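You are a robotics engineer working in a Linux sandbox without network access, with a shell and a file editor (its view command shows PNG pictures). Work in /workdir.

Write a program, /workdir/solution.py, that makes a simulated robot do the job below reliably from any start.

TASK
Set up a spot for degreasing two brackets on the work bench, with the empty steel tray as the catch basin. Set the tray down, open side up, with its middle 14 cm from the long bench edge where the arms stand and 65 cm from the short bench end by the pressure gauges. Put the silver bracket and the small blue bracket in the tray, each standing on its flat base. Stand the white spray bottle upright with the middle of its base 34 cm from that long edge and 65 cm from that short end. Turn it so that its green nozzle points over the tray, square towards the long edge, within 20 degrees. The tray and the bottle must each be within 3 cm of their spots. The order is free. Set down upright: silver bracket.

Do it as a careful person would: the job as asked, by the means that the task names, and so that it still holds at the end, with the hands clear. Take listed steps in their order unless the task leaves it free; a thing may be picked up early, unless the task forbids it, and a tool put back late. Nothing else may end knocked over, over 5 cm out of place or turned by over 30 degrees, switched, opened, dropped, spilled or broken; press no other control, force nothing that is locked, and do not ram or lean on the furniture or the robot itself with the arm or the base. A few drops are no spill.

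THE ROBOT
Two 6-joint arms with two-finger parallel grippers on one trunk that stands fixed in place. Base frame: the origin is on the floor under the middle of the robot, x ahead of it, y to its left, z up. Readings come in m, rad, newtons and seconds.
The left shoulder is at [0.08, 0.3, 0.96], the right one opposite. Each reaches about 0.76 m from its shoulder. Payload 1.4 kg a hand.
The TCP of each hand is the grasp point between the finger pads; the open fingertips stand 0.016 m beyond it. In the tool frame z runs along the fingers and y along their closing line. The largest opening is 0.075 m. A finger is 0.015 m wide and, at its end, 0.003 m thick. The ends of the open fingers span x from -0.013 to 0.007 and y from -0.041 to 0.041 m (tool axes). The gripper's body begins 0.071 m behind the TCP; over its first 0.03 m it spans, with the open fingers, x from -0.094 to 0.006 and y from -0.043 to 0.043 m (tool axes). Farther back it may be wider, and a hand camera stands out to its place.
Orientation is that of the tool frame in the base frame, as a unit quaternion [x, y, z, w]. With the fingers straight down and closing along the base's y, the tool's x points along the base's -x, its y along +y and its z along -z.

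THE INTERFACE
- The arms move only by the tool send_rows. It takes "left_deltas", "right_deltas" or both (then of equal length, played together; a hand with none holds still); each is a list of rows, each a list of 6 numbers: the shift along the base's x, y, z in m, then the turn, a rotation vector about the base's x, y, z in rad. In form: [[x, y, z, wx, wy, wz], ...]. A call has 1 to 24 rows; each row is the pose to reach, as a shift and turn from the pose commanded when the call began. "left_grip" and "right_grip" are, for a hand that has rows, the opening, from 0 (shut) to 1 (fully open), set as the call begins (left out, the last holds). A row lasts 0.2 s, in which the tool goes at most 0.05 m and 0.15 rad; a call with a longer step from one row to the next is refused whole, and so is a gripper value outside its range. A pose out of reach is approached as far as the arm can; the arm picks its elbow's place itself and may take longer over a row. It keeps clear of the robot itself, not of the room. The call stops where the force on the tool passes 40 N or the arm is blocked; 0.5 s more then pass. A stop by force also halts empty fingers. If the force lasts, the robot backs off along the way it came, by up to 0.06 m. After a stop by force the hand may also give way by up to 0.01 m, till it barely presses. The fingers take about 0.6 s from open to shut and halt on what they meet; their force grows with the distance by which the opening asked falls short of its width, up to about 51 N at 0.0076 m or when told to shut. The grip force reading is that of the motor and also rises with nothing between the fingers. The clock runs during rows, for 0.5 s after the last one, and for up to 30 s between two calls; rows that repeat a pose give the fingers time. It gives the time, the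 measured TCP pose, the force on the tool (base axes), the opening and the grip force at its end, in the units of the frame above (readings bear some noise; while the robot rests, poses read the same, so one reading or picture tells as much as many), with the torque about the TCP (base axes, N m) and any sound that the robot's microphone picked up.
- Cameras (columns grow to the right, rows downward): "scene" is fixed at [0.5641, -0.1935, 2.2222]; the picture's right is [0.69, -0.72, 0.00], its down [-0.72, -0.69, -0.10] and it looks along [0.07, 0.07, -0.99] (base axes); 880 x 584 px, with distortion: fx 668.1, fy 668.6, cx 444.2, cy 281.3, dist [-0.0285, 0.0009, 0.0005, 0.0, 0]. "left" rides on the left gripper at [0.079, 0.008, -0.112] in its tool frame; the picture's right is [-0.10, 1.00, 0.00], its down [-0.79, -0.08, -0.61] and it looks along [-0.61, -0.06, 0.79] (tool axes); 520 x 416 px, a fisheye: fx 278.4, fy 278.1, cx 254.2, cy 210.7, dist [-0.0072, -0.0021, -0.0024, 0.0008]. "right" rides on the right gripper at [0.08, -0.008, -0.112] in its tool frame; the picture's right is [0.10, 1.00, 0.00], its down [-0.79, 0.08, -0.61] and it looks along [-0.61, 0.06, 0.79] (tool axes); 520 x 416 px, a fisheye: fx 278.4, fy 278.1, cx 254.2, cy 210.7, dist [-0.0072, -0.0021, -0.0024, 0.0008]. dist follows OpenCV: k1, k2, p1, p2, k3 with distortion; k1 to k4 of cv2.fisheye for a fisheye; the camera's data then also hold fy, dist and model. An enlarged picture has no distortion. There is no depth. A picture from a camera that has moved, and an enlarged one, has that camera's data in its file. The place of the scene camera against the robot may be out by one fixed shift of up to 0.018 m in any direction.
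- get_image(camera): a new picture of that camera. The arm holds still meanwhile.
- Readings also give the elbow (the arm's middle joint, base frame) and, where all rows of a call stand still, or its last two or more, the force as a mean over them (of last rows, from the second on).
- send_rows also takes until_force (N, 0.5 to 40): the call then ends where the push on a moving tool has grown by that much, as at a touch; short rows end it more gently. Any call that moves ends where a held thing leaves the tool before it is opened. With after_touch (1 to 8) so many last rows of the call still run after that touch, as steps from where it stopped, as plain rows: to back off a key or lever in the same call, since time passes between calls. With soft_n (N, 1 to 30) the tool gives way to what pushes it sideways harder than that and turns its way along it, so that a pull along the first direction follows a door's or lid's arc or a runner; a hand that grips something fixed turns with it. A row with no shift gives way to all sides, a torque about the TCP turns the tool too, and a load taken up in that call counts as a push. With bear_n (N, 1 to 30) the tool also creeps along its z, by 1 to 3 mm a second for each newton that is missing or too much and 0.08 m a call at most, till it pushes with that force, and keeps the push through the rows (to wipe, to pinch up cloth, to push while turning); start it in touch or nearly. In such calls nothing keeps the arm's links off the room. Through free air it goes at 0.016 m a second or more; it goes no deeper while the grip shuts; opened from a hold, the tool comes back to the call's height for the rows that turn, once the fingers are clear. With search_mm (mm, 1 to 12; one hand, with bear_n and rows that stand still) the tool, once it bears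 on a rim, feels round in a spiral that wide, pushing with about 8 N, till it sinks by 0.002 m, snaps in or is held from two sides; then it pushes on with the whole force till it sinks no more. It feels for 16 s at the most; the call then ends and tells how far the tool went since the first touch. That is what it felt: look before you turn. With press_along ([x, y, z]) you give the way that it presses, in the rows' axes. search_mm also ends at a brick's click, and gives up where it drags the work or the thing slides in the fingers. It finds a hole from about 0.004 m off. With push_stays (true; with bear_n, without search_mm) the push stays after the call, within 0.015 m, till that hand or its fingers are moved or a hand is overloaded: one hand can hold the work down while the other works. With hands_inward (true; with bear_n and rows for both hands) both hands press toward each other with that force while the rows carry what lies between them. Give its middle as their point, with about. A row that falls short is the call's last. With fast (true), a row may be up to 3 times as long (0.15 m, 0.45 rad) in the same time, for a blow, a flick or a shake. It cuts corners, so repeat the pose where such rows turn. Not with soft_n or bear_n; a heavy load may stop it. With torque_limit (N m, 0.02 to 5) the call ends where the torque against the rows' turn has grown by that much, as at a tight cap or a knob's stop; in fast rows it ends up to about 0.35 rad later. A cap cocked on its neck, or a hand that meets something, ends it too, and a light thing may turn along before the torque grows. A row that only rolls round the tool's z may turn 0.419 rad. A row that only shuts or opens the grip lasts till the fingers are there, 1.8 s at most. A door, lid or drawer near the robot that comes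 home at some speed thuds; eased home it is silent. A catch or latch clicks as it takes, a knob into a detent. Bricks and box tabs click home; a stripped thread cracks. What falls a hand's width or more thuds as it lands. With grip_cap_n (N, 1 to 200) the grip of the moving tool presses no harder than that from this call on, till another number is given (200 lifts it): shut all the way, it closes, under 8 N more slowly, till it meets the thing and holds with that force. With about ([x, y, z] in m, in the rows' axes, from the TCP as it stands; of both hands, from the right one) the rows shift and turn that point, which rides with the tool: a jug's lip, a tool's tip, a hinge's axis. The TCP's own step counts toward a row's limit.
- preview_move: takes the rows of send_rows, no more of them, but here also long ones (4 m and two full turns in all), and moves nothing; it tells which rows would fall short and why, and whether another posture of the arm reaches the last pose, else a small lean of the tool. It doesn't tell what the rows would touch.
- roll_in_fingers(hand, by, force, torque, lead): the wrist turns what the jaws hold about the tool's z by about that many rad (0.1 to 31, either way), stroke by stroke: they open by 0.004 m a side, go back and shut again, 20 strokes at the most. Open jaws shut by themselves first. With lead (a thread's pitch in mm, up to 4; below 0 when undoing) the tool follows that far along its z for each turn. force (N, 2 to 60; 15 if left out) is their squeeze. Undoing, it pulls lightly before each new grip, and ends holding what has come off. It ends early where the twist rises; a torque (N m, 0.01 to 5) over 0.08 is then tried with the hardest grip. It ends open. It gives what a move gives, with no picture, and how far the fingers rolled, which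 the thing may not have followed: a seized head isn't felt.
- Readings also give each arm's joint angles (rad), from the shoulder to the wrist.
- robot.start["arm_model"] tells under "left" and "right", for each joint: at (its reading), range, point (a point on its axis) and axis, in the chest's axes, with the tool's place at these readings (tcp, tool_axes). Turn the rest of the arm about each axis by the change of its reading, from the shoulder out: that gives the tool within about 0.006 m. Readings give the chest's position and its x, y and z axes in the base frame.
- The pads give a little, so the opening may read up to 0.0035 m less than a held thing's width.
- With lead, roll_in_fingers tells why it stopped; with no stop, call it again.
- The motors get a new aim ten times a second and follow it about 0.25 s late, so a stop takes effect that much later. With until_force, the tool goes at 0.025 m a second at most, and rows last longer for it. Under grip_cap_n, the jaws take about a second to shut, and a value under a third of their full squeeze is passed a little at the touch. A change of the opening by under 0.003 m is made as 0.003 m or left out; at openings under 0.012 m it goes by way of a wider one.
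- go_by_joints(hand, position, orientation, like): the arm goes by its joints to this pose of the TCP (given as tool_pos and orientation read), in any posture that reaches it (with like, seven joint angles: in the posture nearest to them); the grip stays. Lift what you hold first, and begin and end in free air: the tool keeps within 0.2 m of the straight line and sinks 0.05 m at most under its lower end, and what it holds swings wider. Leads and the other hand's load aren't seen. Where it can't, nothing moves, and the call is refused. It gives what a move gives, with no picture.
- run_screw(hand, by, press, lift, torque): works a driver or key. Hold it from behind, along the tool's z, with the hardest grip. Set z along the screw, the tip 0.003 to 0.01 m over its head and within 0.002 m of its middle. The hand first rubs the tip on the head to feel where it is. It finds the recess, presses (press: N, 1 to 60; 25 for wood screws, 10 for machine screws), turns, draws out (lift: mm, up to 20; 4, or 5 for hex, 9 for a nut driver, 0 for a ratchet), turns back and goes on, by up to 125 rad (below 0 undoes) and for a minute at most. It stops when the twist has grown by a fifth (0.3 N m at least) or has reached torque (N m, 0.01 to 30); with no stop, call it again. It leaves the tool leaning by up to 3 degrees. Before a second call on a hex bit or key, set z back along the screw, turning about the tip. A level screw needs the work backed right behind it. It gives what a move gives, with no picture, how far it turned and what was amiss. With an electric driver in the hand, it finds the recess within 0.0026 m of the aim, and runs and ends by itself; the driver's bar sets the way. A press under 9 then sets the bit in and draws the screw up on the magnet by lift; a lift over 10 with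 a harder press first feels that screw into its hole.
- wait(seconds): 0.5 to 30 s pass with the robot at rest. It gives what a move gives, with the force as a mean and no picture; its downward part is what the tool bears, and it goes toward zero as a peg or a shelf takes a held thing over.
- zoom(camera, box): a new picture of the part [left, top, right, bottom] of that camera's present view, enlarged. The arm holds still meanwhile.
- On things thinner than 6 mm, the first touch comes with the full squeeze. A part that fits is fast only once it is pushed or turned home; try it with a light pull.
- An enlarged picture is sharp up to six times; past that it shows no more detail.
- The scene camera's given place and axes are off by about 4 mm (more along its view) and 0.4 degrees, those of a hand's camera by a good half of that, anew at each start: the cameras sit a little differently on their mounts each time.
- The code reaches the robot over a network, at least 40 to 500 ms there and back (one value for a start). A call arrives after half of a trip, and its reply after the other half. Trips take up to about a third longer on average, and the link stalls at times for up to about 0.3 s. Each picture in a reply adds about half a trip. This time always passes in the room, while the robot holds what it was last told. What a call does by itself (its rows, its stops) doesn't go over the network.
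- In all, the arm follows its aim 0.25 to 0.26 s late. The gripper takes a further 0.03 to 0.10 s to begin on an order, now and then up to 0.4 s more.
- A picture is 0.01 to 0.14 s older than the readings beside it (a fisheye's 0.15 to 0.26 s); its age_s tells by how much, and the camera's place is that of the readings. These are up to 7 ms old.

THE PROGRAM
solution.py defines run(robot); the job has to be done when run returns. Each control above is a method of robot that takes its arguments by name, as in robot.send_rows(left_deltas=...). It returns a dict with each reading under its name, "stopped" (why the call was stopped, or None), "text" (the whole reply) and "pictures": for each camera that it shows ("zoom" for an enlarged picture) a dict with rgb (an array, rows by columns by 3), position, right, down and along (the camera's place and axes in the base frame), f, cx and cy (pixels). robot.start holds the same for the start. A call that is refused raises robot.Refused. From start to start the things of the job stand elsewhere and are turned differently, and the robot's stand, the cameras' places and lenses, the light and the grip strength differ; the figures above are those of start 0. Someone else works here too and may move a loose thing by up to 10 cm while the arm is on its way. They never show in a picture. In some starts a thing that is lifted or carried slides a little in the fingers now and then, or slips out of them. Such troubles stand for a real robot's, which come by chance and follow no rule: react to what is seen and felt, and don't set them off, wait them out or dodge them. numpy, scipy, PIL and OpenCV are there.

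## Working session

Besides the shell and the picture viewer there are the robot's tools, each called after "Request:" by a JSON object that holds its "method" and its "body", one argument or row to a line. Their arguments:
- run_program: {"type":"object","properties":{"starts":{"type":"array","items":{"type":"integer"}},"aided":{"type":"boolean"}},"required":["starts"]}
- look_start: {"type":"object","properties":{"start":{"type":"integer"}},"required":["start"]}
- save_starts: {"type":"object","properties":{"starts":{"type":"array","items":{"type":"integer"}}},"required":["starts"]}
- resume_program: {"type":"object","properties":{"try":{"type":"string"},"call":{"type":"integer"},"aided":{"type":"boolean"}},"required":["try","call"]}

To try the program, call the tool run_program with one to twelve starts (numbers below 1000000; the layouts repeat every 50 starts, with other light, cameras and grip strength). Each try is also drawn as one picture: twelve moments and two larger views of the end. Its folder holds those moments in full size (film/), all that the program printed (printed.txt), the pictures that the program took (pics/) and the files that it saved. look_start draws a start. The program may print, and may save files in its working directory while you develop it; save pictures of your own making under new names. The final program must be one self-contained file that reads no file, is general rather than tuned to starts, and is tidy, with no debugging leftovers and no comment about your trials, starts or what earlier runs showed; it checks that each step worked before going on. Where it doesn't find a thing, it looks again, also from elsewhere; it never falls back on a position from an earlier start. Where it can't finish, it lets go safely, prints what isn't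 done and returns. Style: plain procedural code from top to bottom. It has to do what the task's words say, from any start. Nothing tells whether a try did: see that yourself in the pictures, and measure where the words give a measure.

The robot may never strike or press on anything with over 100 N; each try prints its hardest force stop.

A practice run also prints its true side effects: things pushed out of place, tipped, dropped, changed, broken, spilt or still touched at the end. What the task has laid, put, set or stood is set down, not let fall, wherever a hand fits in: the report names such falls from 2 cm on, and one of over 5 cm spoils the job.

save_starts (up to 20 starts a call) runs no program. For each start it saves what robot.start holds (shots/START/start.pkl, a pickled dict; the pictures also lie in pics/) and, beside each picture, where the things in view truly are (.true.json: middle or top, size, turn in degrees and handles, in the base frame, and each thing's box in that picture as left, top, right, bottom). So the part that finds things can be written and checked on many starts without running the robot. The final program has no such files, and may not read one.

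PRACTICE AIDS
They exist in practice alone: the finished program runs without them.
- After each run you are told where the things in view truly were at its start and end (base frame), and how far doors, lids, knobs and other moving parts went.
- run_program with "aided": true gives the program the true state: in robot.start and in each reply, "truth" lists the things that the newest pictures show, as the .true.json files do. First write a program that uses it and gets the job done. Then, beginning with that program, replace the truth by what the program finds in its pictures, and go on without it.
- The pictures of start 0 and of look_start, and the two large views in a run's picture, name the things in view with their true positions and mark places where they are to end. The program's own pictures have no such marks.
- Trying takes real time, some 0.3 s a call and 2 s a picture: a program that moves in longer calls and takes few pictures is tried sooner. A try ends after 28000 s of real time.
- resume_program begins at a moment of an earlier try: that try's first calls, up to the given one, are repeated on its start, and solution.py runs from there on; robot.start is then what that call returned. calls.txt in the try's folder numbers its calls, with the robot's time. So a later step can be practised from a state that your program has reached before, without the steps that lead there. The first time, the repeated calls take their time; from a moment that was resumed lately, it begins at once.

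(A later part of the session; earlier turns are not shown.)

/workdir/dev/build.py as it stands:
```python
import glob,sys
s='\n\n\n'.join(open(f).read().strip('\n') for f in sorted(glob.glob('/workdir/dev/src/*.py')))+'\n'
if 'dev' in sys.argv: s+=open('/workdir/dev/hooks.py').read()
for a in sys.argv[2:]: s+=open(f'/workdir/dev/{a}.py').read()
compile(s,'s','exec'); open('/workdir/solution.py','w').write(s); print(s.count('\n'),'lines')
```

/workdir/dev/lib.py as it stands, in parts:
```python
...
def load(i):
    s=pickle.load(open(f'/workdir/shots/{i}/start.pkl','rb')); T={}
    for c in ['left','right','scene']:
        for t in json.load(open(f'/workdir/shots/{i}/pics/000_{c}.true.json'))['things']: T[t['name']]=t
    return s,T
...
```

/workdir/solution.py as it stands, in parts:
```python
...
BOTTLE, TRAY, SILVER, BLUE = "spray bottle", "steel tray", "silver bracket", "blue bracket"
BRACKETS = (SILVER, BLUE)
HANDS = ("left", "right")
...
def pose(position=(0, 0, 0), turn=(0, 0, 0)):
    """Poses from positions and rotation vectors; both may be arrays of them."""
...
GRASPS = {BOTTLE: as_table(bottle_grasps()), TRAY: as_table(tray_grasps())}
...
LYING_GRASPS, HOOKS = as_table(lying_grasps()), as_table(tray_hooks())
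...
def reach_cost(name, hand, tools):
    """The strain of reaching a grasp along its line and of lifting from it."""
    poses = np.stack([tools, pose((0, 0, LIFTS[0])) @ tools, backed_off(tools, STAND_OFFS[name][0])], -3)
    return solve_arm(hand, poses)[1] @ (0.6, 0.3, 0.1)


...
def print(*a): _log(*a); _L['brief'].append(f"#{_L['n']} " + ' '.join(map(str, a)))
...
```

Request:
{"method": "run_program", "body": {
  "starts": [90,95,140,145,190,195],
  "aided": true
}}

```text
start 90: the program ran to its end; ended at 477 s after 306 calls; force stops 0; side effects: none; picture: runs/030_start90/film.png
truly, at the start (base frame, m): steel parts tray middle [0.803, 0.08, 0.911], turned -90.0 degrees; work bench front top [0.61, -0.18, 0.9], turned -90.0 degrees; plain bracket middle [0.557, 0.226, 0.919], turned -5.0 degrees; parts tray top [0.803, 0.08, 0.903], turned -90.0 degrees; small blue bracket middle [0.584, 0.098, 0.919], turned 51.0 degrees; spray bottle middle [0.532, -0.166, 1.035], turned 50.0 degrees; work bench top [1.0, -0.53, 0.9], turned -90.0 degrees; spray bottle trigger middle [0.509, -0.194, 1.125], turned to -0.0 degrees (shut 0.0, open 20.0); hose offcut middle [0.725, 0.38, 0.905], turned -90.0 degrees
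truly, at the end (base frame, m): steel parts tray middle [0.62, -0.339, 0.911], turned -90.0 degrees; work bench front top [0.61, -0.18, 0.9], turned -90.0 degrees; plain bracket middle [0.622, -0.294, 0.923], turned -1.0 degrees; parts tray top [0.62, -0.339, 0.903], turned -90.0 degrees; small blue bracket middle [0.62, -0.383, 0.923], turned -2.0 degrees; spray bottle middle [0.808, -0.332, 1.035], turned 4.0 degrees; work bench top [1.0, -0.53, 0.9], turned -90.0 degrees
truly, parts that move: spray bottle trigger turns from 0 (shut) to 20 (open) degrees: -0 at the start, -0 to -0 on the way, -0 at the end; air vent button slides from 0 (shut) to 3 (open) mm: -0 at the start, -0 to -0 on the way, -0 at the end; air start button slides from 0 (shut) to 3 (open) mm: -0 at the start, -0 to -0 on the way, -0 at the end; lift platen slides from 0 (shut) to 100 (open) mm: 100 at the start, 100 to 100 on the way, 100 at the end; pusher slides from 0 (shut) to 112 (open) mm: 0 at the start, 0 to 0 on the way, 0 at the end; clamp jaw slides from 0 (shut) to 58 (open) mm: 0 at the start, 0 to 0 on the way, 0 at the end
#10 spot [ 1. 10.] | #10 spray  r FIN c3 p100 h0 | #44 steel  l DRAG c7 p0 h0 | #65 blue b r rel c9 p52 h16 | #118 steel  l rel c12 p54 h16 | #151 steel  r FIN c2 p44 h16 | #184 blue b r FIN c1 p45 h42 | #223 silver l rel c6 p45 h16 | #264 silver r FIN c1 p45 h42 | #306 The job is done. | #306 OK T11 B20 4deg

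start 95: the program ran to its end; ended at 507 s after 345 calls; force stops 0; side effects: none; picture: runs/030_start95/film.png
truly, at the start (base frame, m): steel parts tray middle [0.821, 0.17, 0.911], turned -90.0 degrees; work bench front top [0.61, -0.08, 0.9], turned -90.0 degrees; plain bracket middle [0.54, 0.158, 0.919], turned 8.0 degrees; parts tray top [0.821, 0.17, 0.903], turned -90.0 degrees; small blue bracket middle [0.645, 0.154, 0.919], turned -71.0 degrees; spray bottle middle [0.547, -0.002, 1.035], turned 50.0 degrees; work bench top [1.0, -0.43, 0.9], turned -90.0 degrees; hose offcut middle [0.711, 0.48, 0.905], turned -90.0 degrees
truly, at the end (base frame, m): steel parts tray middle [0.626, -0.25, 0.911], turned -90.0 degrees; work bench front top [0.61, -0.08, 0.9], turned -90.0 degrees; plain bracket middle [0.629, -0.293, 0.923], turned 1.0 degrees; parts tray top [0.626, -0.25, 0.903], turned -90.0 degrees; small blue bracket middle [0.626, -0.205, 0.923], turned 0.0 degrees; spray bottle middle [0.813, -0.253, 1.035], turned -5.0 degrees; work bench top [1.0, -0.43, 0.9], turned -90.0 degrees
truly, parts that move: spray bottle trigger turns from 0 (shut) to 20 (open) degrees: -0 at the start, -0 to -0 on the way, -0 at the end; air start button slides from 0 (shut) to 3 (open) mm: -0 at the start, -0 to -0 on the way, -0 at the end; air vent button slides from 0 (shut) to 3 (open) mm: -0 at the start, -0 to -0 on the way, -0 at the end; lift platen slides from 0 (shut) to 100 (open) mm: 100 at the start, 100 to 100 on the way, 100 at the end; pusher slides from 0 (shut) to 112 (open) mm: 0 at the start, 0 to 0 on the way, 0 at the end; lift lever turns from -25 (shut) to 25 (open) degrees: 25 at the start, 25 to 25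 on the way, 25 at the end; clamp jaw slides from 0 (shut) to 58 (open) mm: 0 at the start, 0 to 0 on the way, 0 at the end
#8 spot [1. 0.] | #8 spray  r FIN c2 p106 h0 | #43 steel  l DRAG c9 p0 h0 | #65 silver r rel c8 p57 h16 | #75 The silver bracket wasn't set down as planned: the hand camera doesn't show it where it was. | #81 silver l rel c11 p45 h16 | #121 silver r rel c6 p35 h16 | #164 blue b l rel c18 p52 h42 | #202 steel  l rel c12 p54 h16 | #235 steel  r FIN c5 p50 h42 | #272 silver r FIN c1 p45 h42 | #307 blue b r FIN c1 p45 h42 | #345 The job is done. | #345 OK T6 B5 -5deg

start 140: the program ran to its end; ended at 541 s after 323 calls; force stops 0; side effects: none; picture: runs/030_start140/film.png
truly, at the start (base frame, m): steel parts tray middle [0.803, 0.08, 0.911], turned -90.0 degrees; work bench front top [0.61, -0.18, 0.9], turned -90.0 degrees; plain bracket middle [0.557, 0.226, 0.919], turned -5.0 degrees; parts tray top [0.803, 0.08, 0.903], turned -90.0 degrees; small blue bracket middle [0.584, 0.098, 0.919], turned 51.0 degrees; spray bottle middle [0.532, -0.166, 1.035], turned 50.0 degrees; work bench top [1.0, -0.53, 0.9], turned -90.0 degrees; hose offcut middle [0.725, 0.38, 0.905], turned -90.0 degrees
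truly, at the end (base frame, m): steel parts tray middle [0.62, -0.342, 0.911], turned -90.0 degrees; work bench front top [0.61, -0.18, 0.9], turned -90.0 degrees; plain bracket middle [0.619, -0.298, 0.923], turned -1.0 degrees; parts tray top [0.62, -0.342, 0.903], turned -90.0 degrees; small blue bracket middle [0.618, -0.386, 0.923], turned -1.0 degrees; spray bottle middle [0.81, -0.337, 1.035], turned 3.0 degrees; work bench top [1.0, -0.53, 0.9], turned -90.0 degrees
truly, parts that move: spray bottle trigger turns from 0 (shut) to 20 (open) degrees: -0 at the start, -0 to -0 on the way, -0 at the end; air vent button slides from 0 (shut) to 3 (open) mm: -0 at the start, -0 to -0 on the way, -0 at the end; air start button slides from 0 (shut) to 3 (open) mm: -0 at the start, -0 to -0 on the way, -0 at the end; lift platen slides from 0 (shut) to 100 (open) mm: 100 at the start, 100 to 100 on the way, 100 at the end; pusher slides from 0 (shut) to 112 (open) mm: 0 at the start, 0 to 0 on the way, 0 at the end; clamp jaw slides from 0 (shut) to 58 (open) mm: 0 at the start, 0 to 0 on the way, 0 at the end
#8 spot [-1.  7.] | #8 spray  r FIN c2 p100 h0 | #42 steel  l DRAG c7 p0 h0 | #66 blue b r rel c9 p52 h16 | #73 The blue bracket wasn't set down as planned: the hand camera doesn't show it where it was. | #79 blue b r rel c6 p57 h16 | #133 steel  l rel c12 p54 h16 | #170 steel  r FIN c2 p44 h16 | #202 blue b r FIN c1 p35 h42 | #241 silver l rel c6 p45 h16 | #282 silver r FIN c1 p35 h42 | #323 The job is done. | #323 OK T8 B15 3deg

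start 145: the program ran to its end; ended at 406 s after 301 calls; force stops 0; side effects: none; picture: runs/030_start145/film.png
truly, at the start (base frame, m): steel parts tray middle [0.821, 0.17, 0.911], turned -90.0 degrees; work bench front top [0.61, -0.08, 0.9], turned -90.0 degrees; plain bracket middle [0.54, 0.158, 0.919], turned 8.0 degrees; parts tray top [0.821, 0.17, 0.903], turned -90.0 degrees; small blue bracket middle [0.645, 0.154, 0.919], turned -71.0 degrees; spray bottle middle [0.547, -0.002, 1.035], turned 50.0 degrees; work bench top [1.0, -0.43, 0.9], turned -90.0 degrees; hose offcut middle [0.711, 0.48, 0.905], turned -90.0 degrees; spray bottle trigger middle [0.524, -0.03, 1.125], turned to -0.0 degrees (shut 0.0, open 20.0)
truly, at the end (base frame, m): steel parts tray middle [0.625, -0.249, 0.911], turned -90.0 degrees; work bench front top [0.61, -0.08, 0.9], turned -90.0 degrees; plain bracket middle [0.625, -0.294, 0.923], turned -1.0 degrees; parts tray top [0.625, -0.249, 0.903], turned -90.0 degrees; small blue bracket middle [0.624, -0.204, 0.923], turned 0.0 degrees; spray bottle middle [0.815, -0.243, 1.035], turned 2.0 degrees; work bench top [1.0, -0.43, 0.9], turned -90.0 degrees
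truly, parts that move: spray bottle trigger turns from 0 (shut) to 20 (open) degrees: -0 at the start, -0 to -0 on the way, -0 at the end; air vent button slides from 0 (shut) to 3 (open) mm: -0 at the start, -0 to -0 on the way, -0 at the end; air start button slides from 0 (shut) to 3 (open) mm: -0 at the start, -0 to -0 on the way, -0 at the end; lift platen slides from 0 (shut) to 100 (open) mm: 100 at the start, 100 to 100 on the way, 100 at the end; pusher slides from 0 (shut) to 112 (open) mm: 0 at the start, 0 to 0 on the way, 0 at the end; clamp jaw slides from 0 (shut) to 58 (open) mm: 0 at the start, 0 to 0 on the way, 0 at the end; lift lever turns from -25 (shut) to 25 (open) degrees: 25 at the start, 25 to 25 on the way, 25 at the end
#8 spot [1. 6.] | #8 spray  r FIN c3 p106 h0 | #43 steel  l DRAG c9 p0 h0 | #65 silver r rel c8 p57 h16 | #113 blue b l rel c17 p52 h42 | #154 steel  l rel c12 p54 h16 | #187 steel  r FIN c4 p50 h42 | #227 silver r FIN c1 p35 h42 | #263 blue b r FIN c1 p45 h42 | #301 The job is done. | #301 OK T5 B7 2deg

start 190: the program ran to its end; ended at 413 s after 307 calls; force stops 0; side effects: none; picture: runs/030_start190/film.png
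truly, at the start (base frame, m): steel parts tray middle [0.803, 0.08, 0.911], turned -90.0 degrees; work bench front top [0.61, -0.18, 0.9], turned -90.0 degrees; plain bracket middle [0.557, 0.226, 0.919], turned -5.0 degrees; parts tray top [0.803, 0.08, 0.903], turned -90.0 degrees; small blue bracket middle [0.584, 0.098, 0.919], turned 51.0 degrees; spray bottle middle [0.532, -0.166, 1.035], turned 50.0 degrees; work bench top [1.0, -0.53, 0.9], turned -90.0 degrees; hose offcut middle [0.725, 0.38, 0.905], turned -90.0 degrees
truly, at the end (base frame, m): steel parts tray middle [0.622, -0.349, 0.911], turned -90.0 degrees; work bench front top [0.61, -0.18, 0.9], turned -90.0 degrees; plain bracket middle [0.627, -0.302, 0.923], turned -1.0 degrees; parts tray top [0.622, -0.349, 0.903], turned -90.0 degrees; small blue bracket middle [0.622, -0.396, 0.923], turned -1.0 degrees; spray bottle middle [0.811, -0.342, 1.035], turned 1.0 degrees; work bench top [1.0, -0.53, 0.9], turned -90.0 degrees
truly, parts that move: spray bottle trigger turns from 0 (shut) to 20 (open) degrees: -0 at the start, -0 to -0 on the way, -0 at the end; air vent button slides from 0 (shut) to 3 (open) mm: -0 at the start, -0 to -0 on the way, -0 at the end; air start button slides from 0 (shut) to 3 (open) mm: -0 at the start, -0 to -0 on the way, -0 at the end; lift platen slides from 0 (shut) to 100 (open) mm: 100 at the start, 100 to 100 on the way, 100 at the end; pusher slides from 0 (shut) to 112 (open) mm: 0 at the start, 0 to 0 on the way, 0 at the end; clamp jaw slides from 0 (shut) to 58 (open) mm: 0 at the start, 0 to 0 on the way, 0 at the end
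#8 spot [-0.  3.] | #8 spray  r FIN c3 p100 h0 | #43 steel  l DRAG c7 p0 h0 | #66 blue b r rel c9 p52 h16 | #119 steel  l rel c12 p54 h16 | #153 steel  r FIN c2 p44 h16 | #185 blue b r FIN c1 p45 h42 | #223 silver l rel c7 p52 h16 | #267 silver r FIN c1 p45 h42 | #307 The job is done. | #307 OK T2 B10 1deg

start 195: the program ran to its end; ended at 479 s after 325 calls; force stops 0; side effects: none; picture: runs/030_start195/film.png
truly, at the start (base frame, m): steel parts tray middle [0.821, 0.17, 0.911], turned -90.0 degrees; work bench front top [0.61, -0.08, 0.9], turned -90.0 degrees; plain bracket middle [0.54, 0.158, 0.919], turned 8.0 degrees; parts tray top [0.821, 0.17, 0.903], turned -90.0 degrees; small blue bracket middle [0.645, 0.154, 0.919], turned -71.0 degrees; spray bottle middle [0.547, -0.002, 1.035], turned 50.0 degrees; work bench top [1.0, -0.43, 0.9], turned -90.0 degrees; hose offcut middle [0.711, 0.48, 0.905], turned -90.0 degrees; spray bottle trigger middle [0.524, -0.03, 1.125], turned to -0.0 degrees (shut 0.0, open 20.0)
truly, at the end (base frame, m): steel parts tray middle [0.623, -0.246, 0.911], turned -90.0 degrees; work bench front top [0.61, -0.08, 0.9], turned -90.0 degrees; plain bracket middle [0.621, -0.294, 0.923], turned 0.0 degrees; parts tray top [0.623, -0.246, 0.903], turned -90.0 degrees; small blue bracket middle [0.619, -0.205, 0.923], turned 0.0 degrees; spray bottle middle [0.815, -0.246, 1.035], turned 2.0 degrees; work bench top [1.0, -0.43, 0.9], turned -90.0 degrees
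truly, parts that move: spray bottle trigger turns from 0 (shut) to 20 (open) degrees: -0 at the start, -0 to -0 on the way, -0 at the end; regulator knob turns from 0 (shut) to 180 (open) degrees: 120 at the start, 120 to 120 on the way, 120 at the end; air start button slides from 0 (shut) to 3 (open) mm: -0 at the start, -0 to -0 on the way, -0 at the end; air vent button slides from 0 (shut) to 3 (open) mm: -0 at the start, -0 to -0 on the way, -0 at the end; lift platen slides from 0 (shut) to 100 (open) mm: 100 at the start, 100 to 100 on the way, 100 at the end; pusher slides from 0 (shut) to 112 (open) mm: 0 at the start, 0 to 0 on the way, 0 at the end; clamp jaw slides from 0 (shut) to 58 (open) mm: 0 at the start, 0 to 0 on the way, 0 at the end; lift lever turns from -25 (shut) to 25 (open) degrees: 25 at the start, 25 to 25 on the way, 25 at the end
#14 LOOKOUT right | #21 spot [-1.  3.] | #21 spray  r FIN c1 p106 h0 | #54 steel  l DRAG c8 p0 h0 | #76 silver r rel c8 p57 h16 | #127 blue b l rel c17 p52 h42 | #137 The blue bracket wasn't set down as planned: the hand camera doesn't show it where it was. | #143 steel  l rel c12 p54 h16 | #179 steel  r FIN c2 p35 h16 | #211 silver r FIN c1 p35 h42 | #250 blue b l rel c8 p52 h16 | #290 blue b r FIN c1 p45 h42 | #325 The job is done. | #325 OK T5 B5 2deg
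```

```bash
cd /workdir/dev; python build.py; cmp ../solution.py final_v5.py && echo restored; cat > t_rc.py <<'E'
from lib import *
import os
P={}
for d in sorted(glob.glob('/workdir/runs/0*_start*')):
    n=int(os.path.basename(d)[:3]); i=int(d.split('start')[-1])%50
    if n in (15,25,26,27) or n<14 or i in P or not os.path.exists(d+'/log.pkl'): continue
    L=pickle.load(open(d+'/log.pkl','rb'))
    if L['surveys'] and len(L['surveys'][0]['places'])==4: P[i]=L['surveys'][0]['places']
pickle.dump(P,open('layouts.pkl','wb'))
rng=np.random.default_rng(0)
for name in (SILVER,BLUE,BOTTLE,TRAY):
    G=GRASPS[name]; tools=G['tools'] if name!=TRAY else np.vstack([G['tools'],HOOKS['tools']]); bad={}; tot=0
    for i,pl in P.items():
        for _ in range(24):
            a=rng.uniform(0,6.28); r=rng.uniform(.05,.1); q=pose((r*np.cos(a),r*np.sin(a),0))@pl[name]@pose(turn=(0,0,rng.normal()*.25*(name in BRACKETS)))
            if min(np.hypot(q[0,3]-.08,q[1,3]-s) for s in(.3,-.3))>.76: continue
            tot+=1
            if not any(np.isfinite(reach_cost(name,h,pose((.004,0,0))@q@tools)).any() for h in HANDS): bad[i]=bad.get(i,0)+1
    print(name,len(P),sum(bad.values()),'of',tot,bad)
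E
python t_rc.py
```

```text
1730 lines
restored
silver bracket 42 0 of 1008 {}
blue bracket 42 19 of 1005 {10: 7, 5: 9, 45: 3}
spray bottle 42 25 of 1008 {10: 3, 20: 2, 23: 7, 34: 12, 38: 1}
steel tray 42 0 of 979 {}
```

Request:
{"method": "run_program", "body": {
  "starts": [341,342,343,344,346,347,348,349,305,334]
}}

```text
start 341: the program ran to its end; ended at 298 s after 215 calls; force stops 0; side effects: none; picture: runs/031_start341/film.png
truly, at the start (base frame, m): steel parts tray middle [0.673, 0.288, 0.911], turned -90.0 degrees; work bench front top [0.51, -0.03, 0.9], turned -90.0 degrees; plain bracket middle [0.56, 0.224, 0.919], turned 97.0 degrees; parts tray top [0.673, 0.288, 0.903], turned -90.0 degrees; small blue bracket middle [0.476, 0.23, 0.919], turned 144.0 degrees; spray bottle middle [0.534, -0.008, 1.035], turned 50.0 degrees; work bench top [0.9, -0.38, 0.9], turned -90.0 degrees; hose offcut middle [0.606, 0.53, 0.905], turned -90.0 degrees; spray bottle trigger middle [0.511, -0.036, 1.125], turned to -0.0 degrees (shut 0.0, open 20.0)
truly, at the end (base frame, m): steel parts tray middle [0.518, -0.196, 0.911], turned -91.0 degrees; work bench front top [0.51, -0.03, 0.9], turned -90.0 degrees; plain bracket middle [0.521, -0.239, 0.923], turned 0.0 degrees; parts tray top [0.518, -0.196, 0.903], turned -91.0 degrees; small blue bracket middle [0.513, -0.15, 0.923], turned 150.0 degrees; spray bottle middle [0.714, -0.197, 1.035], turned 3.0 degrees; work bench top [0.9, -0.38, 0.9], turned -90.0 degrees; hose offcut middle [0.606, 0.53, 0.905], turned -90.0 degrees
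truly, parts that move: spray bottle trigger turns from 0 (shut) to 20 (open) degrees: -0 at the start, -0 to -0 on the way, -0 at the end; air vent button slides from 0 (shut) to 3 (open) mm: -0 at the start, -0 to -0 on the way, -0 at the end; air start button slides from 0 (shut) to 3 (open) mm: -0 at the start, -0 to -0 on the way, -0 at the end; lift platen slides from 0 (shut) to 100 (open) mm: 100 at the start, 100 to 100 on the way, 100 at the end; pusher slides from 0 (shut) to 112 (open) mm: 0 at the start, 0 to 0 on the way, 0 at the end; clamp jaw slides from 0 (shut) to 58 (open) mm: 0 at the start, 0 to 0 on the way, 0 at the end; lift lever turns from -25 (shut) to 25 (open) degrees: 25 at the start, 25 to 25 on the way, 25 at the end; lift speed knob turns from 0 (shut) to 180 (open) degrees: 90 at the start, 90 to 90 on the way, 90 at the end
The job is done.

start 342: the program ran to its end; ended at 246 s after 167 calls; force stops 0; side effects: none; picture: runs/031_start342/film.png
truly, at the start (base frame, m): steel parts tray middle [0.727, 0.257, 0.911], turned -90.0 degrees; work bench front top [0.46, -0.03, 0.9], turned -90.0 degrees; plain bracket middle [0.487, 0.268, 0.919], turned -77.0 degrees; parts tray top [0.727, 0.257, 0.903], turned -90.0 degrees; small blue bracket middle [0.394, 0.11, 0.919], turned 180.0 degrees; spray bottle middle [0.443, -0.024, 1.035], turned 50.0 degrees; work bench top [0.85, -0.38, 0.9], turned -90.0 degrees; spray bottle trigger middle [0.42, -0.052, 1.125], turned to -0.0 degrees (shut 0.0, open 20.0); hose offcut middle [0.595, 0.53, 0.905], turned -90.0 degrees
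truly, at the end (base frame, m): steel parts tray middle [0.47, -0.201, 0.911], turned -90.0 degrees; work bench front top [0.46, -0.03, 0.9], turned -90.0 degrees; plain bracket middle [0.466, -0.157, 0.923], turned -31.0 degrees; parts tray top [0.47, -0.201, 0.903], turned -90.0 degrees; small blue bracket middle [0.471, -0.246, 0.923], turned 180.0 degrees; spray bottle middle [0.665, -0.195, 1.035], turned 2.0 degrees; work bench top [0.85, -0.38, 0.9], turned -90.0 degrees; hose offcut middle [0.595, 0.53, 0.905], turned -90.0 degrees; spray bottle trigger middle [0.628, -0.196, 1.125], turned to -0.0 degrees (shut 0.0, open 20.0)
truly, parts that move: spray bottle trigger turns from 0 (shut) to 20 (open) degrees: -0 at the start, -0 to -0 on the way, -0 at the end; air vent button slides from 0 (shut) to 3 (open) mm: -0 at the start, -0 to -0 on the way, -0 at the end; air start button slides from 0 (shut) to 3 (open) mm: -0 at the start, -0 to -0 on the way, -0 at the end; lift platen slides from 0 (shut) to 100 (open) mm: 100 at the start, 100 to 100 on the way, 100 at the end; pusher slides from 0 (shut) to 112 (open) mm: 0 at the start, 0 to 0 on the way, 0 at the end; clamp jaw slides from 0 (shut) to 58 (open) mm: 0 at the start, 0 to 0 on the way, 0 at the end; lift speed knob turns from 0 (shut) to 180 (open) degrees: 90 at the start, 90 to 90 on the way, 90 at the end
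The job is done.

start 343: the program ran to its end; ended at 299 s after 186 calls; force stops 0; side effects: none; picture: runs/031_start343/film.png
truly, at the start (base frame, m): steel parts tray middle [0.654, 0.167, 0.911], turned -90.0 degrees; work bench front top [0.51, -0.08, 0.9], turned -90.0 degrees; plain bracket middle [0.405, 0.285, 0.919], turned 45.0 degrees; parts tray top [0.654, 0.167, 0.903], turned -90.0 degrees; small blue bracket middle [0.433, 0.189, 0.919], turned -96.0 degrees; spray bottle middle [0.421, -0.062, 1.035], turned 50.0 degrees; work bench top [0.9, -0.43, 0.9], turned -90.0 degrees; hose offcut middle [0.614, 0.48, 0.905], turned -90.0 degrees
truly, at the end (base frame, m): steel parts tray middle [0.527, -0.251, 0.911], turned -104.0 degrees; work bench front top [0.51, -0.08, 0.9], turned -90.0 degrees; plain bracket middle [0.54, -0.205, 0.923], turned -14.0 degrees; parts tray top [0.527, -0.251, 0.903], turned -104.0 degrees; small blue bracket middle [0.517, -0.294, 0.923], turned 167.0 degrees; spray bottle middle [0.72, -0.246, 1.035], turned 5.0 degrees; work bench top [0.9, -0.43, 0.9], turned -90.0 degrees; hose offcut middle [0.614, 0.48, 0.905], turned -90.0 degrees
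truly, parts that move: spray bottle trigger turns from 0 (shut) to 20 (open) degrees: -0 at the start, -0 to -0 on the way, -0 at the end; air vent button slides from 0 (shut) to 3 (open) mm: -0 at the start, -0 to -0 on the way, -0 at the end; air start button slides from 0 (shut) to 3 (open) mm: -0 at the start, -0 to -0 on the way, -0 at the end; lift platen slides from 0 (shut) to 100 (open) mm: 100 at the start, 100 to 100 on the way, 100 at the end; pusher slides from 0 (shut) to 112 (open) mm: 0 at the start, 0 to 0 on the way, 0 at the end; clamp jaw slides from 0 (shut) to 58 (open) mm: 0 at the start, 0 to 0 on the way, 0 at the end; lift lever turns from -25 (shut) to 25 (open) degrees: 25 at the start, 25 to 25 on the way, 25 at the end
The blue bracket wasn't set down as planned: the hand camera doesn't show it where it was.
The job is done.

start 344: the program ran to its end; ended at 285 s after 215 calls; force stops 0; side effects: none; picture: runs/031_start344/film.png
truly, at the start (base frame, m): steel parts tray middle [0.616, 0.278, 0.911], turned -90.0 degrees; work bench front top [0.51, -0.08, 0.9], turned -90.0 degrees; plain bracket middle [0.428, 0.224, 0.919], turned 67.0 degrees; parts tray top [0.616, 0.278, 0.903], turned -90.0 degrees; small blue bracket middle [0.583, 0.097, 0.919], turned 101.0 degrees; spray bottle middle [0.503, -0.063, 1.035], turned 50.0 degrees; work bench top [0.9, -0.43, 0.9], turned -90.0 degrees; hose offcut middle [0.595, 0.48, 0.905], turned -90.0 degrees
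truly, at the end (base frame, m): steel parts tray middle [0.523, -0.243, 0.911], turned -90.0 degrees; work bench front top [0.51, -0.08, 0.9], turned -90.0 degrees; plain bracket middle [0.522, -0.289, 0.923], turned 0.0 degrees; parts tray top [0.523, -0.243, 0.903], turned -90.0 degrees; small blue bracket middle [0.521, -0.198, 0.923], turned 134.0 degrees; spray bottle middle [0.713, -0.25, 1.035], turned 1.0 degrees; work bench top [0.9, -0.43, 0.9], turned -90.0 degrees; hose offcut middle [0.595, 0.48, 0.905], turned -90.0 degrees
truly, parts that move: air vent button slides from 0 (shut) to 3 (open) mm: -0 at the start, -0 to -0 on the way, -0 at the end; air start button slides from 0 (shut) to 3 (open) mm: -0 at the start, -0 to -0 on the way, -0 at the end; spray bottle trigger turns from 0 (shut) to 20 (open) degrees: -0 at the start, -0 to -0 on the way, -0 at the end; lift platen slides from 0 (shut) to 100 (open) mm: 100 at the start, 100 to 100 on the way, 100 at the end; pusher slides from 0 (shut) to 112 (open) mm: 0 at the start, 0 to 0 on the way, 0 at the end; clamp jaw slides from 0 (shut) to 58 (open) mm: 0 at the start, 0 to 0 on the way, 0 at the end
The blue bracket wasn't set down as planned: the hand camera doesn't show it where it was.
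The job is done.

start 346: the program ran to its end; ended at 356 s after 238 calls; force stops 0; side effects: none; picture: runs/031_start346/film.png
truly, at the start (base frame, m): steel parts tray middle [0.627, 0.185, 0.911], turned -90.0 degrees; work bench front top [0.46, -0.13, 0.9], turned -90.0 degrees; plain bracket middle [0.434, 0.246, 0.919], turned 165.0 degrees; parts tray top [0.627, 0.185, 0.903], turned -90.0 degrees; small blue bracket middle [0.415, 0.159, 0.919], turned 8.0 degrees; spray bottle middle [0.566, -0.09, 1.035], turned 50.0 degrees; work bench top [0.85, -0.48, 0.9], turned -90.0 degrees; hose offcut middle [0.597, 0.43, 0.905], turned -90.0 degrees
truly, at the end (base frame, m): steel parts tray middle [0.474, -0.298, 0.911], turned -90.0 degrees; work bench front top [0.46, -0.13, 0.9], turned -90.0 degrees; plain bracket middle [0.473, -0.252, 0.923], turned 179.0 degrees; parts tray top [0.474, -0.298, 0.903], turned -90.0 degrees; small blue bracket middle [0.479, -0.347, 0.923], turned -1.0 degrees; spray bottle middle [0.669, -0.297, 1.035], turned 1.0 degrees; work bench top [0.85, -0.48, 0.9], turned -90.0 degrees; spray bottle trigger middle [0.632, -0.297, 1.125], turned to -0.0 degrees (shut 0.0, open 20.0); hose offcut middle [0.597, 0.43, 0.905], turned -90.0 degrees
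truly, parts that move: spray bottle trigger turns from 0 (shut) to 20 (open) degrees: -0 at the start, -0 to -0 on the way, -0 at the end; air vent button slides from 0 (shut) to 3 (open) mm: -0 at the start, -0 to -0 on the way, -0 at the end; air start button slides from 0 (shut) to 3 (open) mm: -0 at the start, -0 to -0 on the way, -0 at the end; lift platen slides from 0 (shut) to 100 (open) mm: 100 at the start, 100 to 100 on the way, 100 at the end; pusher slides from 0 (shut) to 112 (open) mm: 0 at the start, 0 to 0 on the way, 0 at the end; clamp jaw slides from 0 (shut) to 58 (open) mm: 0 at the start, 0 to 0 on the way, 0 at the end; lift lever turns from -25 (shut) to 25 (open) degrees: 25 at the start, 25 to 25 on the way, 25 at the end
The steel tray wasn't set down as planned: the hand camera doesn't show it where it was.
The steel tray wasn't set down as planned: the hand camera doesn't show it where it was.
The job is done.

start 347: the program ran to its end; ended at 372 s after 257 calls; force stops 0; side effects: none; picture: runs/031_start347/film.png
truly, at the start (base frame, m): steel parts tray middle [0.713, 0.185, 0.911], turned -90.0 degrees; work bench front top [0.46, -0.08, 0.9], turned -90.0 degrees; plain bracket middle [0.442, 0.203, 0.919], turned 6.0 degrees; parts tray top [0.713, 0.185, 0.903], turned -90.0 degrees; small blue bracket middle [0.54, 0.072, 0.919], turned 110.0 degrees; spray bottle middle [0.544, -0.066, 1.035], turned 50.0 degrees; work bench top [0.85, -0.43, 0.9], turned -90.0 degrees; hose offcut middle [0.549, 0.48, 0.905], turned -90.0 degrees; spacer block middle [0.719, 0.35, 0.912], turned -102.0 degrees
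truly, at the end (base frame, m): steel parts tray middle [0.469, -0.254, 0.911], turned -90.0 degrees; work bench front top [0.46, -0.08, 0.9], turned -90.0 degrees; plain bracket middle [0.466, -0.298, 0.923], turned 0.0 degrees; parts tray top [0.469, -0.254, 0.903], turned -90.0 degrees; small blue bracket middle [0.463, -0.21, 0.923], turned 134.0 degrees; spray bottle middle [0.667, -0.247, 1.035], turned 0.0 degrees; work bench top [0.85, -0.43, 0.9], turned -90.0 degrees; hose offcut middle [0.549, 0.48, 0.905], turned -90.0 degrees; spray bottle trigger middle [0.631, -0.247, 1.125], turned to -0.0 degrees (shut 0.0, open 20.0)
truly, parts that move: spray bottle trigger turns from 0 (shut) to 20 (open) degrees: -0 at the start, -0 to -0 on the way, -0 at the end; air vent button slides from 0 (shut) to 3 (open) mm: -0 at the start, -0 to -0 on the way, -0 at the end; air start button slides from 0 (shut) to 3 (open) mm: -0 at the start, -0 to -0 on the way, -0 at the end; lift platen slides from 0 (shut) to 100 (open) mm: 100 at the start, 100 to 100 on the way, 100 at the end; pusher slides from 0 (shut) to 112 (open) mm: 0 at the start, 0 to 0 on the way, 0 at the end; clamp jaw slides from 0 (shut) to 58 (open) mm: 0 at the start, 0 to 0 on the way, 0 at the end; lift lever turns from -25 (shut) to 25 (open) degrees: 25 at the start, 25 to 25 on the way, 25 at the end
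The job is done.

start 348: the program ran to its end; ended at 223 s after 175 calls; force stops 0; side effects: none; picture: runs/031_start348/film.png
truly, at the start (base frame, m): steel parts tray middle [0.706, 0.236, 0.911], turned -90.0 degrees; work bench front top [0.51, -0.08, 0.9], turned -90.0 degrees; plain bracket middle [0.443, 0.287, 0.919], turned -15.0 degrees; parts tray top [0.706, 0.236, 0.903], turned -90.0 degrees; small blue bracket middle [0.52, 0.089, 0.919], turned 38.0 degrees; spray bottle middle [0.629, -0.074, 1.035], turned 50.0 degrees; work bench top [0.9, -0.43, 0.9], turned -90.0 degrees; hose offcut middle [0.638, 0.48, 0.905], turned -90.0 degrees; spray bottle trigger middle [0.606, -0.102, 1.125], turned to -0.0 degrees (shut 0.0, open 20.0)
truly, at the end (base frame, m): steel parts tray middle [0.52, -0.246, 0.911], turned -105.0 degrees; work bench front top [0.51, -0.08, 0.9], turned -90.0 degrees; plain bracket middle [0.53, -0.206, 0.923], turned -46.0 degrees; parts tray top [0.52, -0.246, 0.903], turned -105.0 degrees; small blue bracket middle [0.508, -0.291, 0.923], turned -15.0 degrees; spray bottle middle [0.718, -0.247, 1.035], turned 0.0 degrees; work bench top [0.9, -0.43, 0.9], turned -90.0 degrees; hose offcut middle [0.638, 0.48, 0.905], turned -90.0 degrees
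truly, parts that move: spray bottle trigger turns from 0 (shut) to 20 (open) degrees: -0 at the start, -0 to -0 on the way, -0 at the end; air vent button slides from 0 (shut) to 3 (open) mm: -0 at the start, -0 to -0 on the way, -0 at the end; air start button slides from 0 (shut) to 3 (open) mm: -0 at the start, -0 to -0 on the way, -0 at the end; lift platen slides from 0 (shut) to 100 (open) mm: 100 at the start, 100 to 100 on the way, 100 at the end; pusher slides from 0 (shut) to 112 (open) mm: 0 at the start, 0 to 0 on the way, 0 at the end; clamp jaw slides from 0 (shut) to 58 (open) mm: 0 at the start, 0 to 0 on the way, 0 at the end; lift speed knob turns from 0 (shut) to 180 (open) degrees: 90 at the start, 90 to 90 on the way, 90 at the end
The job is done.

start 349: the program ran to its end; ended at 284 s after 222 calls; force stops 0; side effects: none; picture: runs/031_start349/film.png
truly, at the start (base frame, m): steel parts tray middle [0.632, 0.262, 0.911], turned -90.0 degrees; work bench front top [0.46, -0.03, 0.9], turned -90.0 degrees; plain bracket middle [0.366, 0.258, 0.919], turned -38.0 degrees; parts tray top [0.632, 0.262, 0.903], turned -90.0 degrees; small blue bracket middle [0.478, 0.277, 0.919], turned 138.0 degrees; spray bottle middle [0.455, 0.058, 1.035], turned 50.0 degrees; work bench top [0.85, -0.38, 0.9], turned -90.0 degrees; spray bottle trigger middle [0.432, 0.03, 1.125], turned to -0.0 degrees (shut 0.0, open 20.0); hose offcut middle [0.572, 0.53, 0.905], turned -90.0 degrees
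truly, at the end (base frame, m): steel parts tray middle [0.469, -0.205, 0.911], turned -91.0 degrees; work bench front top [0.46, -0.03, 0.9], turned -90.0 degrees; plain bracket middle [0.464, -0.161, 0.923], turned -32.0 degrees; parts tray top [0.469, -0.205, 0.903], turned -91.0 degrees; small blue bracket middle [0.468, -0.25, 0.923], turned 180.0 degrees; spray bottle middle [0.663, -0.208, 1.035], turned 2.0 degrees; work bench top [0.85, -0.38, 0.9], turned -90.0 degrees; hose offcut middle [0.572, 0.53, 0.905], turned -90.0 degrees; spray bottle trigger middle [0.626, -0.209, 1.125], turned to -0.0 degrees (shut 0.0, open 20.0)
truly, parts that move: spray bottle trigger turns from 0 (shut) to 20 (open) degrees: -0 at the start, -0 to -0 on the way, -0 at the end; air vent button slides from 0 (shut) to 3 (open) mm: -0 at the start, -0 to -0 on the way, -0 at the end; air start button slides from 0 (shut) to 3 (open) mm: -0 at the start, -0 to -0 on the way, -0 at the end; lift platen slides from 0 (shut) to 100 (open) mm: 100 at the start, 100 to 100 on the way, 100 at the end; pusher slides from 0 (shut) to 112 (open) mm: 0 at the start, 0 to 0 on the way, 0 at the end; clamp jaw slides from 0 (shut) to 58 (open) mm: 0 at the start, 0 to 0 on the way, 0 at the end; lift lever turns from -25 (shut) to 25 (open) degrees: 25 at the start, 25 to 25 on the way, 25 at the end
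The job is done.

start 305: the program ran to its end; ended at 506 s after 331 calls; force stops 0; side effects: none; picture: runs/031_start305/film.png
truly, at the start (base frame, m): steel parts tray middle [0.705, 0.261, 0.911], turned -90.0 degrees; work bench front top [0.61, -0.08, 0.9], turned -90.0 degrees; plain bracket middle [0.535, 0.126, 0.919], turned -38.0 degrees; parts tray top [0.705, 0.261, 0.903], turned -90.0 degrees; small blue bracket middle [0.731, 0.116, 0.919], turned 11.0 degrees; spray bottle middle [0.548, 0.014, 1.035], turned 50.0 degrees; work bench top [1.0, -0.43, 0.9], turned -90.0 degrees; hose offcut middle [0.7, 0.48, 0.905], turned -90.0 degrees; spray bottle trigger middle [0.525, -0.014, 1.125], turned to -0.0 degrees (shut 0.0, open 20.0)
truly, at the end (base frame, m): steel parts tray middle [0.616, -0.245, 0.911], turned -89.0 degrees; work bench front top [0.61, -0.08, 0.9], turned -90.0 degrees; plain bracket middle [0.616, -0.286, 0.923], turned 0.0 degrees; parts tray top [0.616, -0.245, 0.903], turned -89.0 degrees; small blue bracket middle [0.618, -0.199, 0.923], turned 1.0 degrees; spray bottle middle [0.817, -0.244, 1.035], turned 2.0 degrees; work bench top [1.0, -0.43, 0.9], turned -90.0 degrees
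truly, parts that move: spray bottle trigger turns from 0 (shut) to 20 (open) degrees: -0 at the start, -0 to -0 on the way, -0 at the end; air start button slides from 0 (shut) to 3 (open) mm: -0 at the start, -0 to -0 on the way, -0 at the end; air vent button slides from 0 (shut) to 3 (open) mm: -0 at the start, -0 to -0 on the way, -0 at the end; lift platen slides from 0 (shut) to 100 (open) mm: 100 at the start, 100 to 100 on the way, 100 at the end; pusher slides from 0 (shut) to 112 (open) mm: 0 at the start, 0 to 0 on the way, 0 at the end; clamp jaw slides from 0 (shut) to 58 (open) mm: 0 at the start, 0 to 0 on the way, 0 at the end
The silver bracket wasn't set down as planned: the hand camera doesn't show it where it was.
The job is done.

start 334: the program ran to its end; ended at 491 s after 347 calls; force stops 0; side effects: none; picture: runs/031_start334/film.png
truly, at the start (base frame, m): steel parts tray middle [0.714, 0.028, 0.911], turned -90.0 degrees; work bench front top [0.46, -0.23, 0.9], turned -90.0 degrees; plain bracket middle [0.432, 0.106, 0.919], turned 129.0 degrees; parts tray top [0.714, 0.028, 0.903], turned -90.0 degrees; small blue bracket middle [0.473, -0.002, 0.919], turned -140.0 degrees; spray bottle middle [0.446, -0.209, 1.035], turned 50.0 degrees; work bench top [0.85, -0.58, 0.9], turned -90.0 degrees; spray bottle trigger middle [0.423, -0.237, 1.125], turned to -0.0 degrees (shut 0.0, open 20.0); hose offcut middle [0.587, 0.33, 0.905], turned -90.0 degrees; pusher middle [0.675, 0.463, 0.921], slid to 0.0 (shut 0.0, open 0.112)
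truly, at the end (base frame, m): steel parts tray middle [0.474, -0.403, 0.911], turned -89.0 degrees; work bench front top [0.46, -0.23, 0.9], turned -90.0 degrees; plain bracket middle [0.477, -0.361, 0.923], turned 31.0 degrees; parts tray top [0.474, -0.403, 0.903], turned -89.0 degrees; small blue bracket middle [0.47, -0.449, 0.923], turned -179.0 degrees; spray bottle middle [0.668, -0.396, 1.035], turned 2.0 degrees; work bench top [0.85, -0.58, 0.9], turned -90.0 degrees; spray bottle trigger middle [0.631, -0.397, 1.125], turned to -0.0 degrees (shut 0.0, open 20.0); hose offcut middle [0.587, 0.33, 0.905], turned -90.0 degrees
truly, parts that move: spray bottle trigger turns from 0 (shut) to 20 (open) degrees: -0 at the start, -0 to -0 on the way, -0 at the end; pusher slides from 0 (shut) to 112 (open) mm: 0 at the start, 0 to 0 on the way, 0 at the end; air vent button slides from 0 (shut) to 3 (open) mm: -0 at the start, -0 to -0 on the way, -0 at the end; air start button slides from 0 (shut) to 3 (open) mm: -0 at the start, -0 to -0 on the way, -0 at the end; lift platen slides from 0 (shut) to 100 (open) mm: 100 at the start, 100 to 100 on the way, 100 at the end; line gauge needle turns from 0 (shut) to 270 (open) degrees: -0 at the start, -0 to -0 on the way, -0 at the end; supply gauge needle turns from 0 (shut) to 270 (open) degrees: -0 at the start, -0 to -0 on the way, -0 at the end
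The blue bracket wasn't set down as planned: stopped in row 4 (right hand): the held thing left the tool; the commanded pose is now the measured one.
The blue bracket wasn't set down as planned: stopped in row 4 (right hand): the held thing left the tool; the commanded pose is now the measured one.
The job is done.
```

```bash
cd /workdir/dev; cmp ../solution.py ../runs/031_start334/solution.py && cmp ../solution.py ../runs/029_start40/solution.py && echo "same file"; grep -c "HOOKS ===\|pickle\|truth" ../solution.py; python - <<'E'
import numpy as np, cv2, glob
R={341:((.51,-.03),(.518,-.196),(.714,-.197,3)),342:((.46,-.03),(.47,-.201),(.665,-.195,2)),343:((.51,-.08),(.527,-.251),(.72,-.246,5)),
344:((.51,-.08),(.523,-.243),(.713,-.25,1)),346:((.46,-.13),(.474,-.298),(.669,-.297,1)),347:((.46,-.08),(.469,-.254),(.667,-.247,0)),
348:((.51,-.08),(.52,-.246),(.718,-.247,0)),349:((.46,-.03),(.469,-.205),(.663,-.208,2)),305:((.61,-.08),(.616,-.245),(.817,-.244,2)),334:((.46,-.23),(.474,-.403),(.668,-.396,2))}
ims=[]
for s,(f,t,b) in R.items():
    print(s,round(1e3*np.hypot(t[0]-f[0]-.01,t[1]-f[1]+.17)),round(1e3*np.hypot(b[0]+.003-f[0]-.21,b[1]-f[1]+.17)),b[2],end=' | ')
    im=cv2.resize(cv2.imread(sorted(glob.glob(f'/workdir/runs/031_start{s}/film/*'))[-1]),(375,250),interpolation=cv2.INTER_AREA); cv2.putText(im,str(s),(5,22),0,.7,(255,255,255),2); ims.append(im)
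ims+=[np.zeros_like(ims[0])]*2
cv2.imwrite('a.jpg',np.vstack([np.hstack(ims[i:i+4]) for i in range(0,12,4)]),[1,92])
E
```

```text
same file
0
341 4 4 3 | 342 1 5 2 | 343 7 5 5 | 344 8 4 1 | 346 4 4 1 | 347 4 3 0 | 348 4 3 0 | 349 5 9 2 | 305 6 6 2 | 334 5 4 2 | 
```

View /workdir/dev/a.jpg

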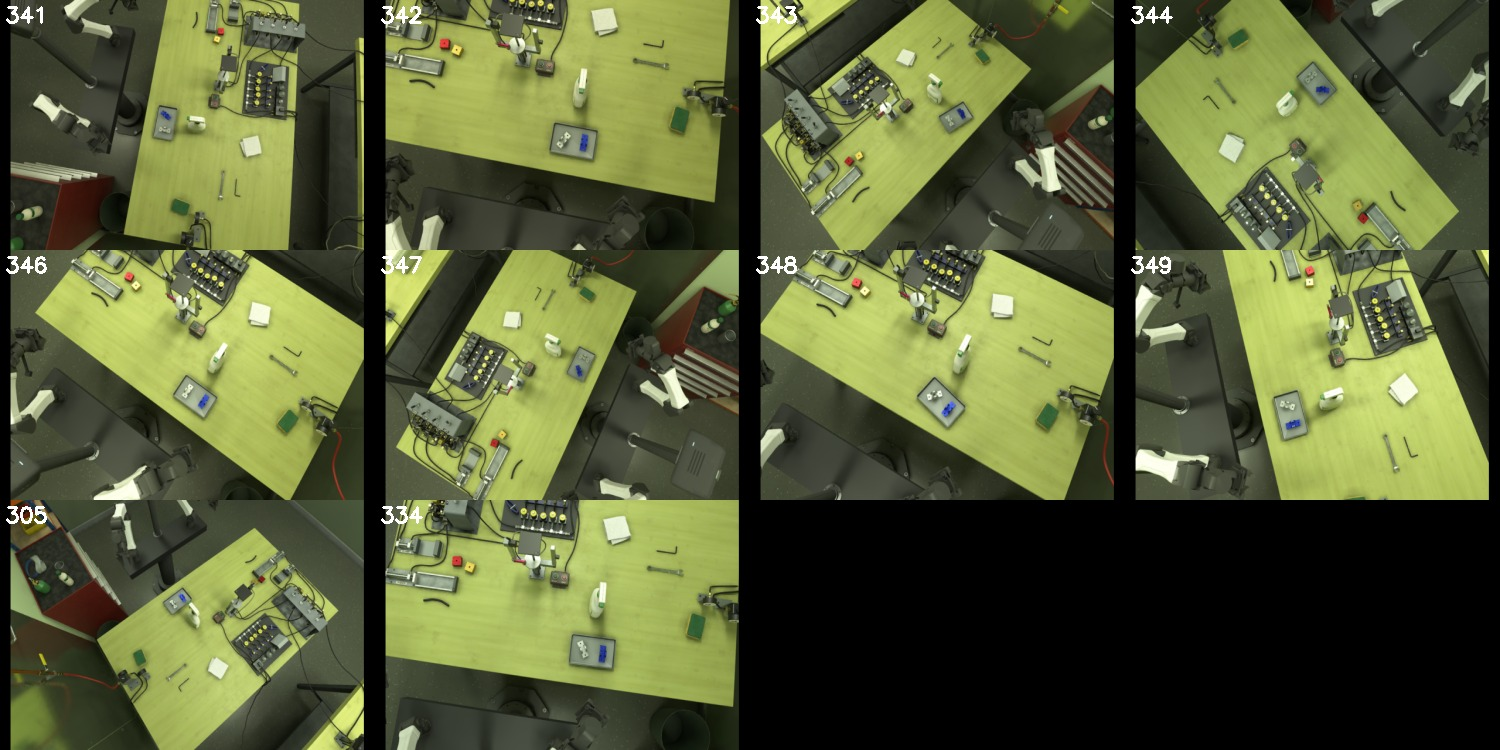

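```bash
cd /workdir && cmp solution.py dev/final_v5.py && echo identical && wc -l solution.py && python3 -c "import ast;ast.parse(open('solution.py').read());print('parses')" && grep -nE "open\(|pickle|truth|np\.load|imread|imwrite|\.save\(" solution.py | head
```

```text
identical
1730 solution.py
parses
```

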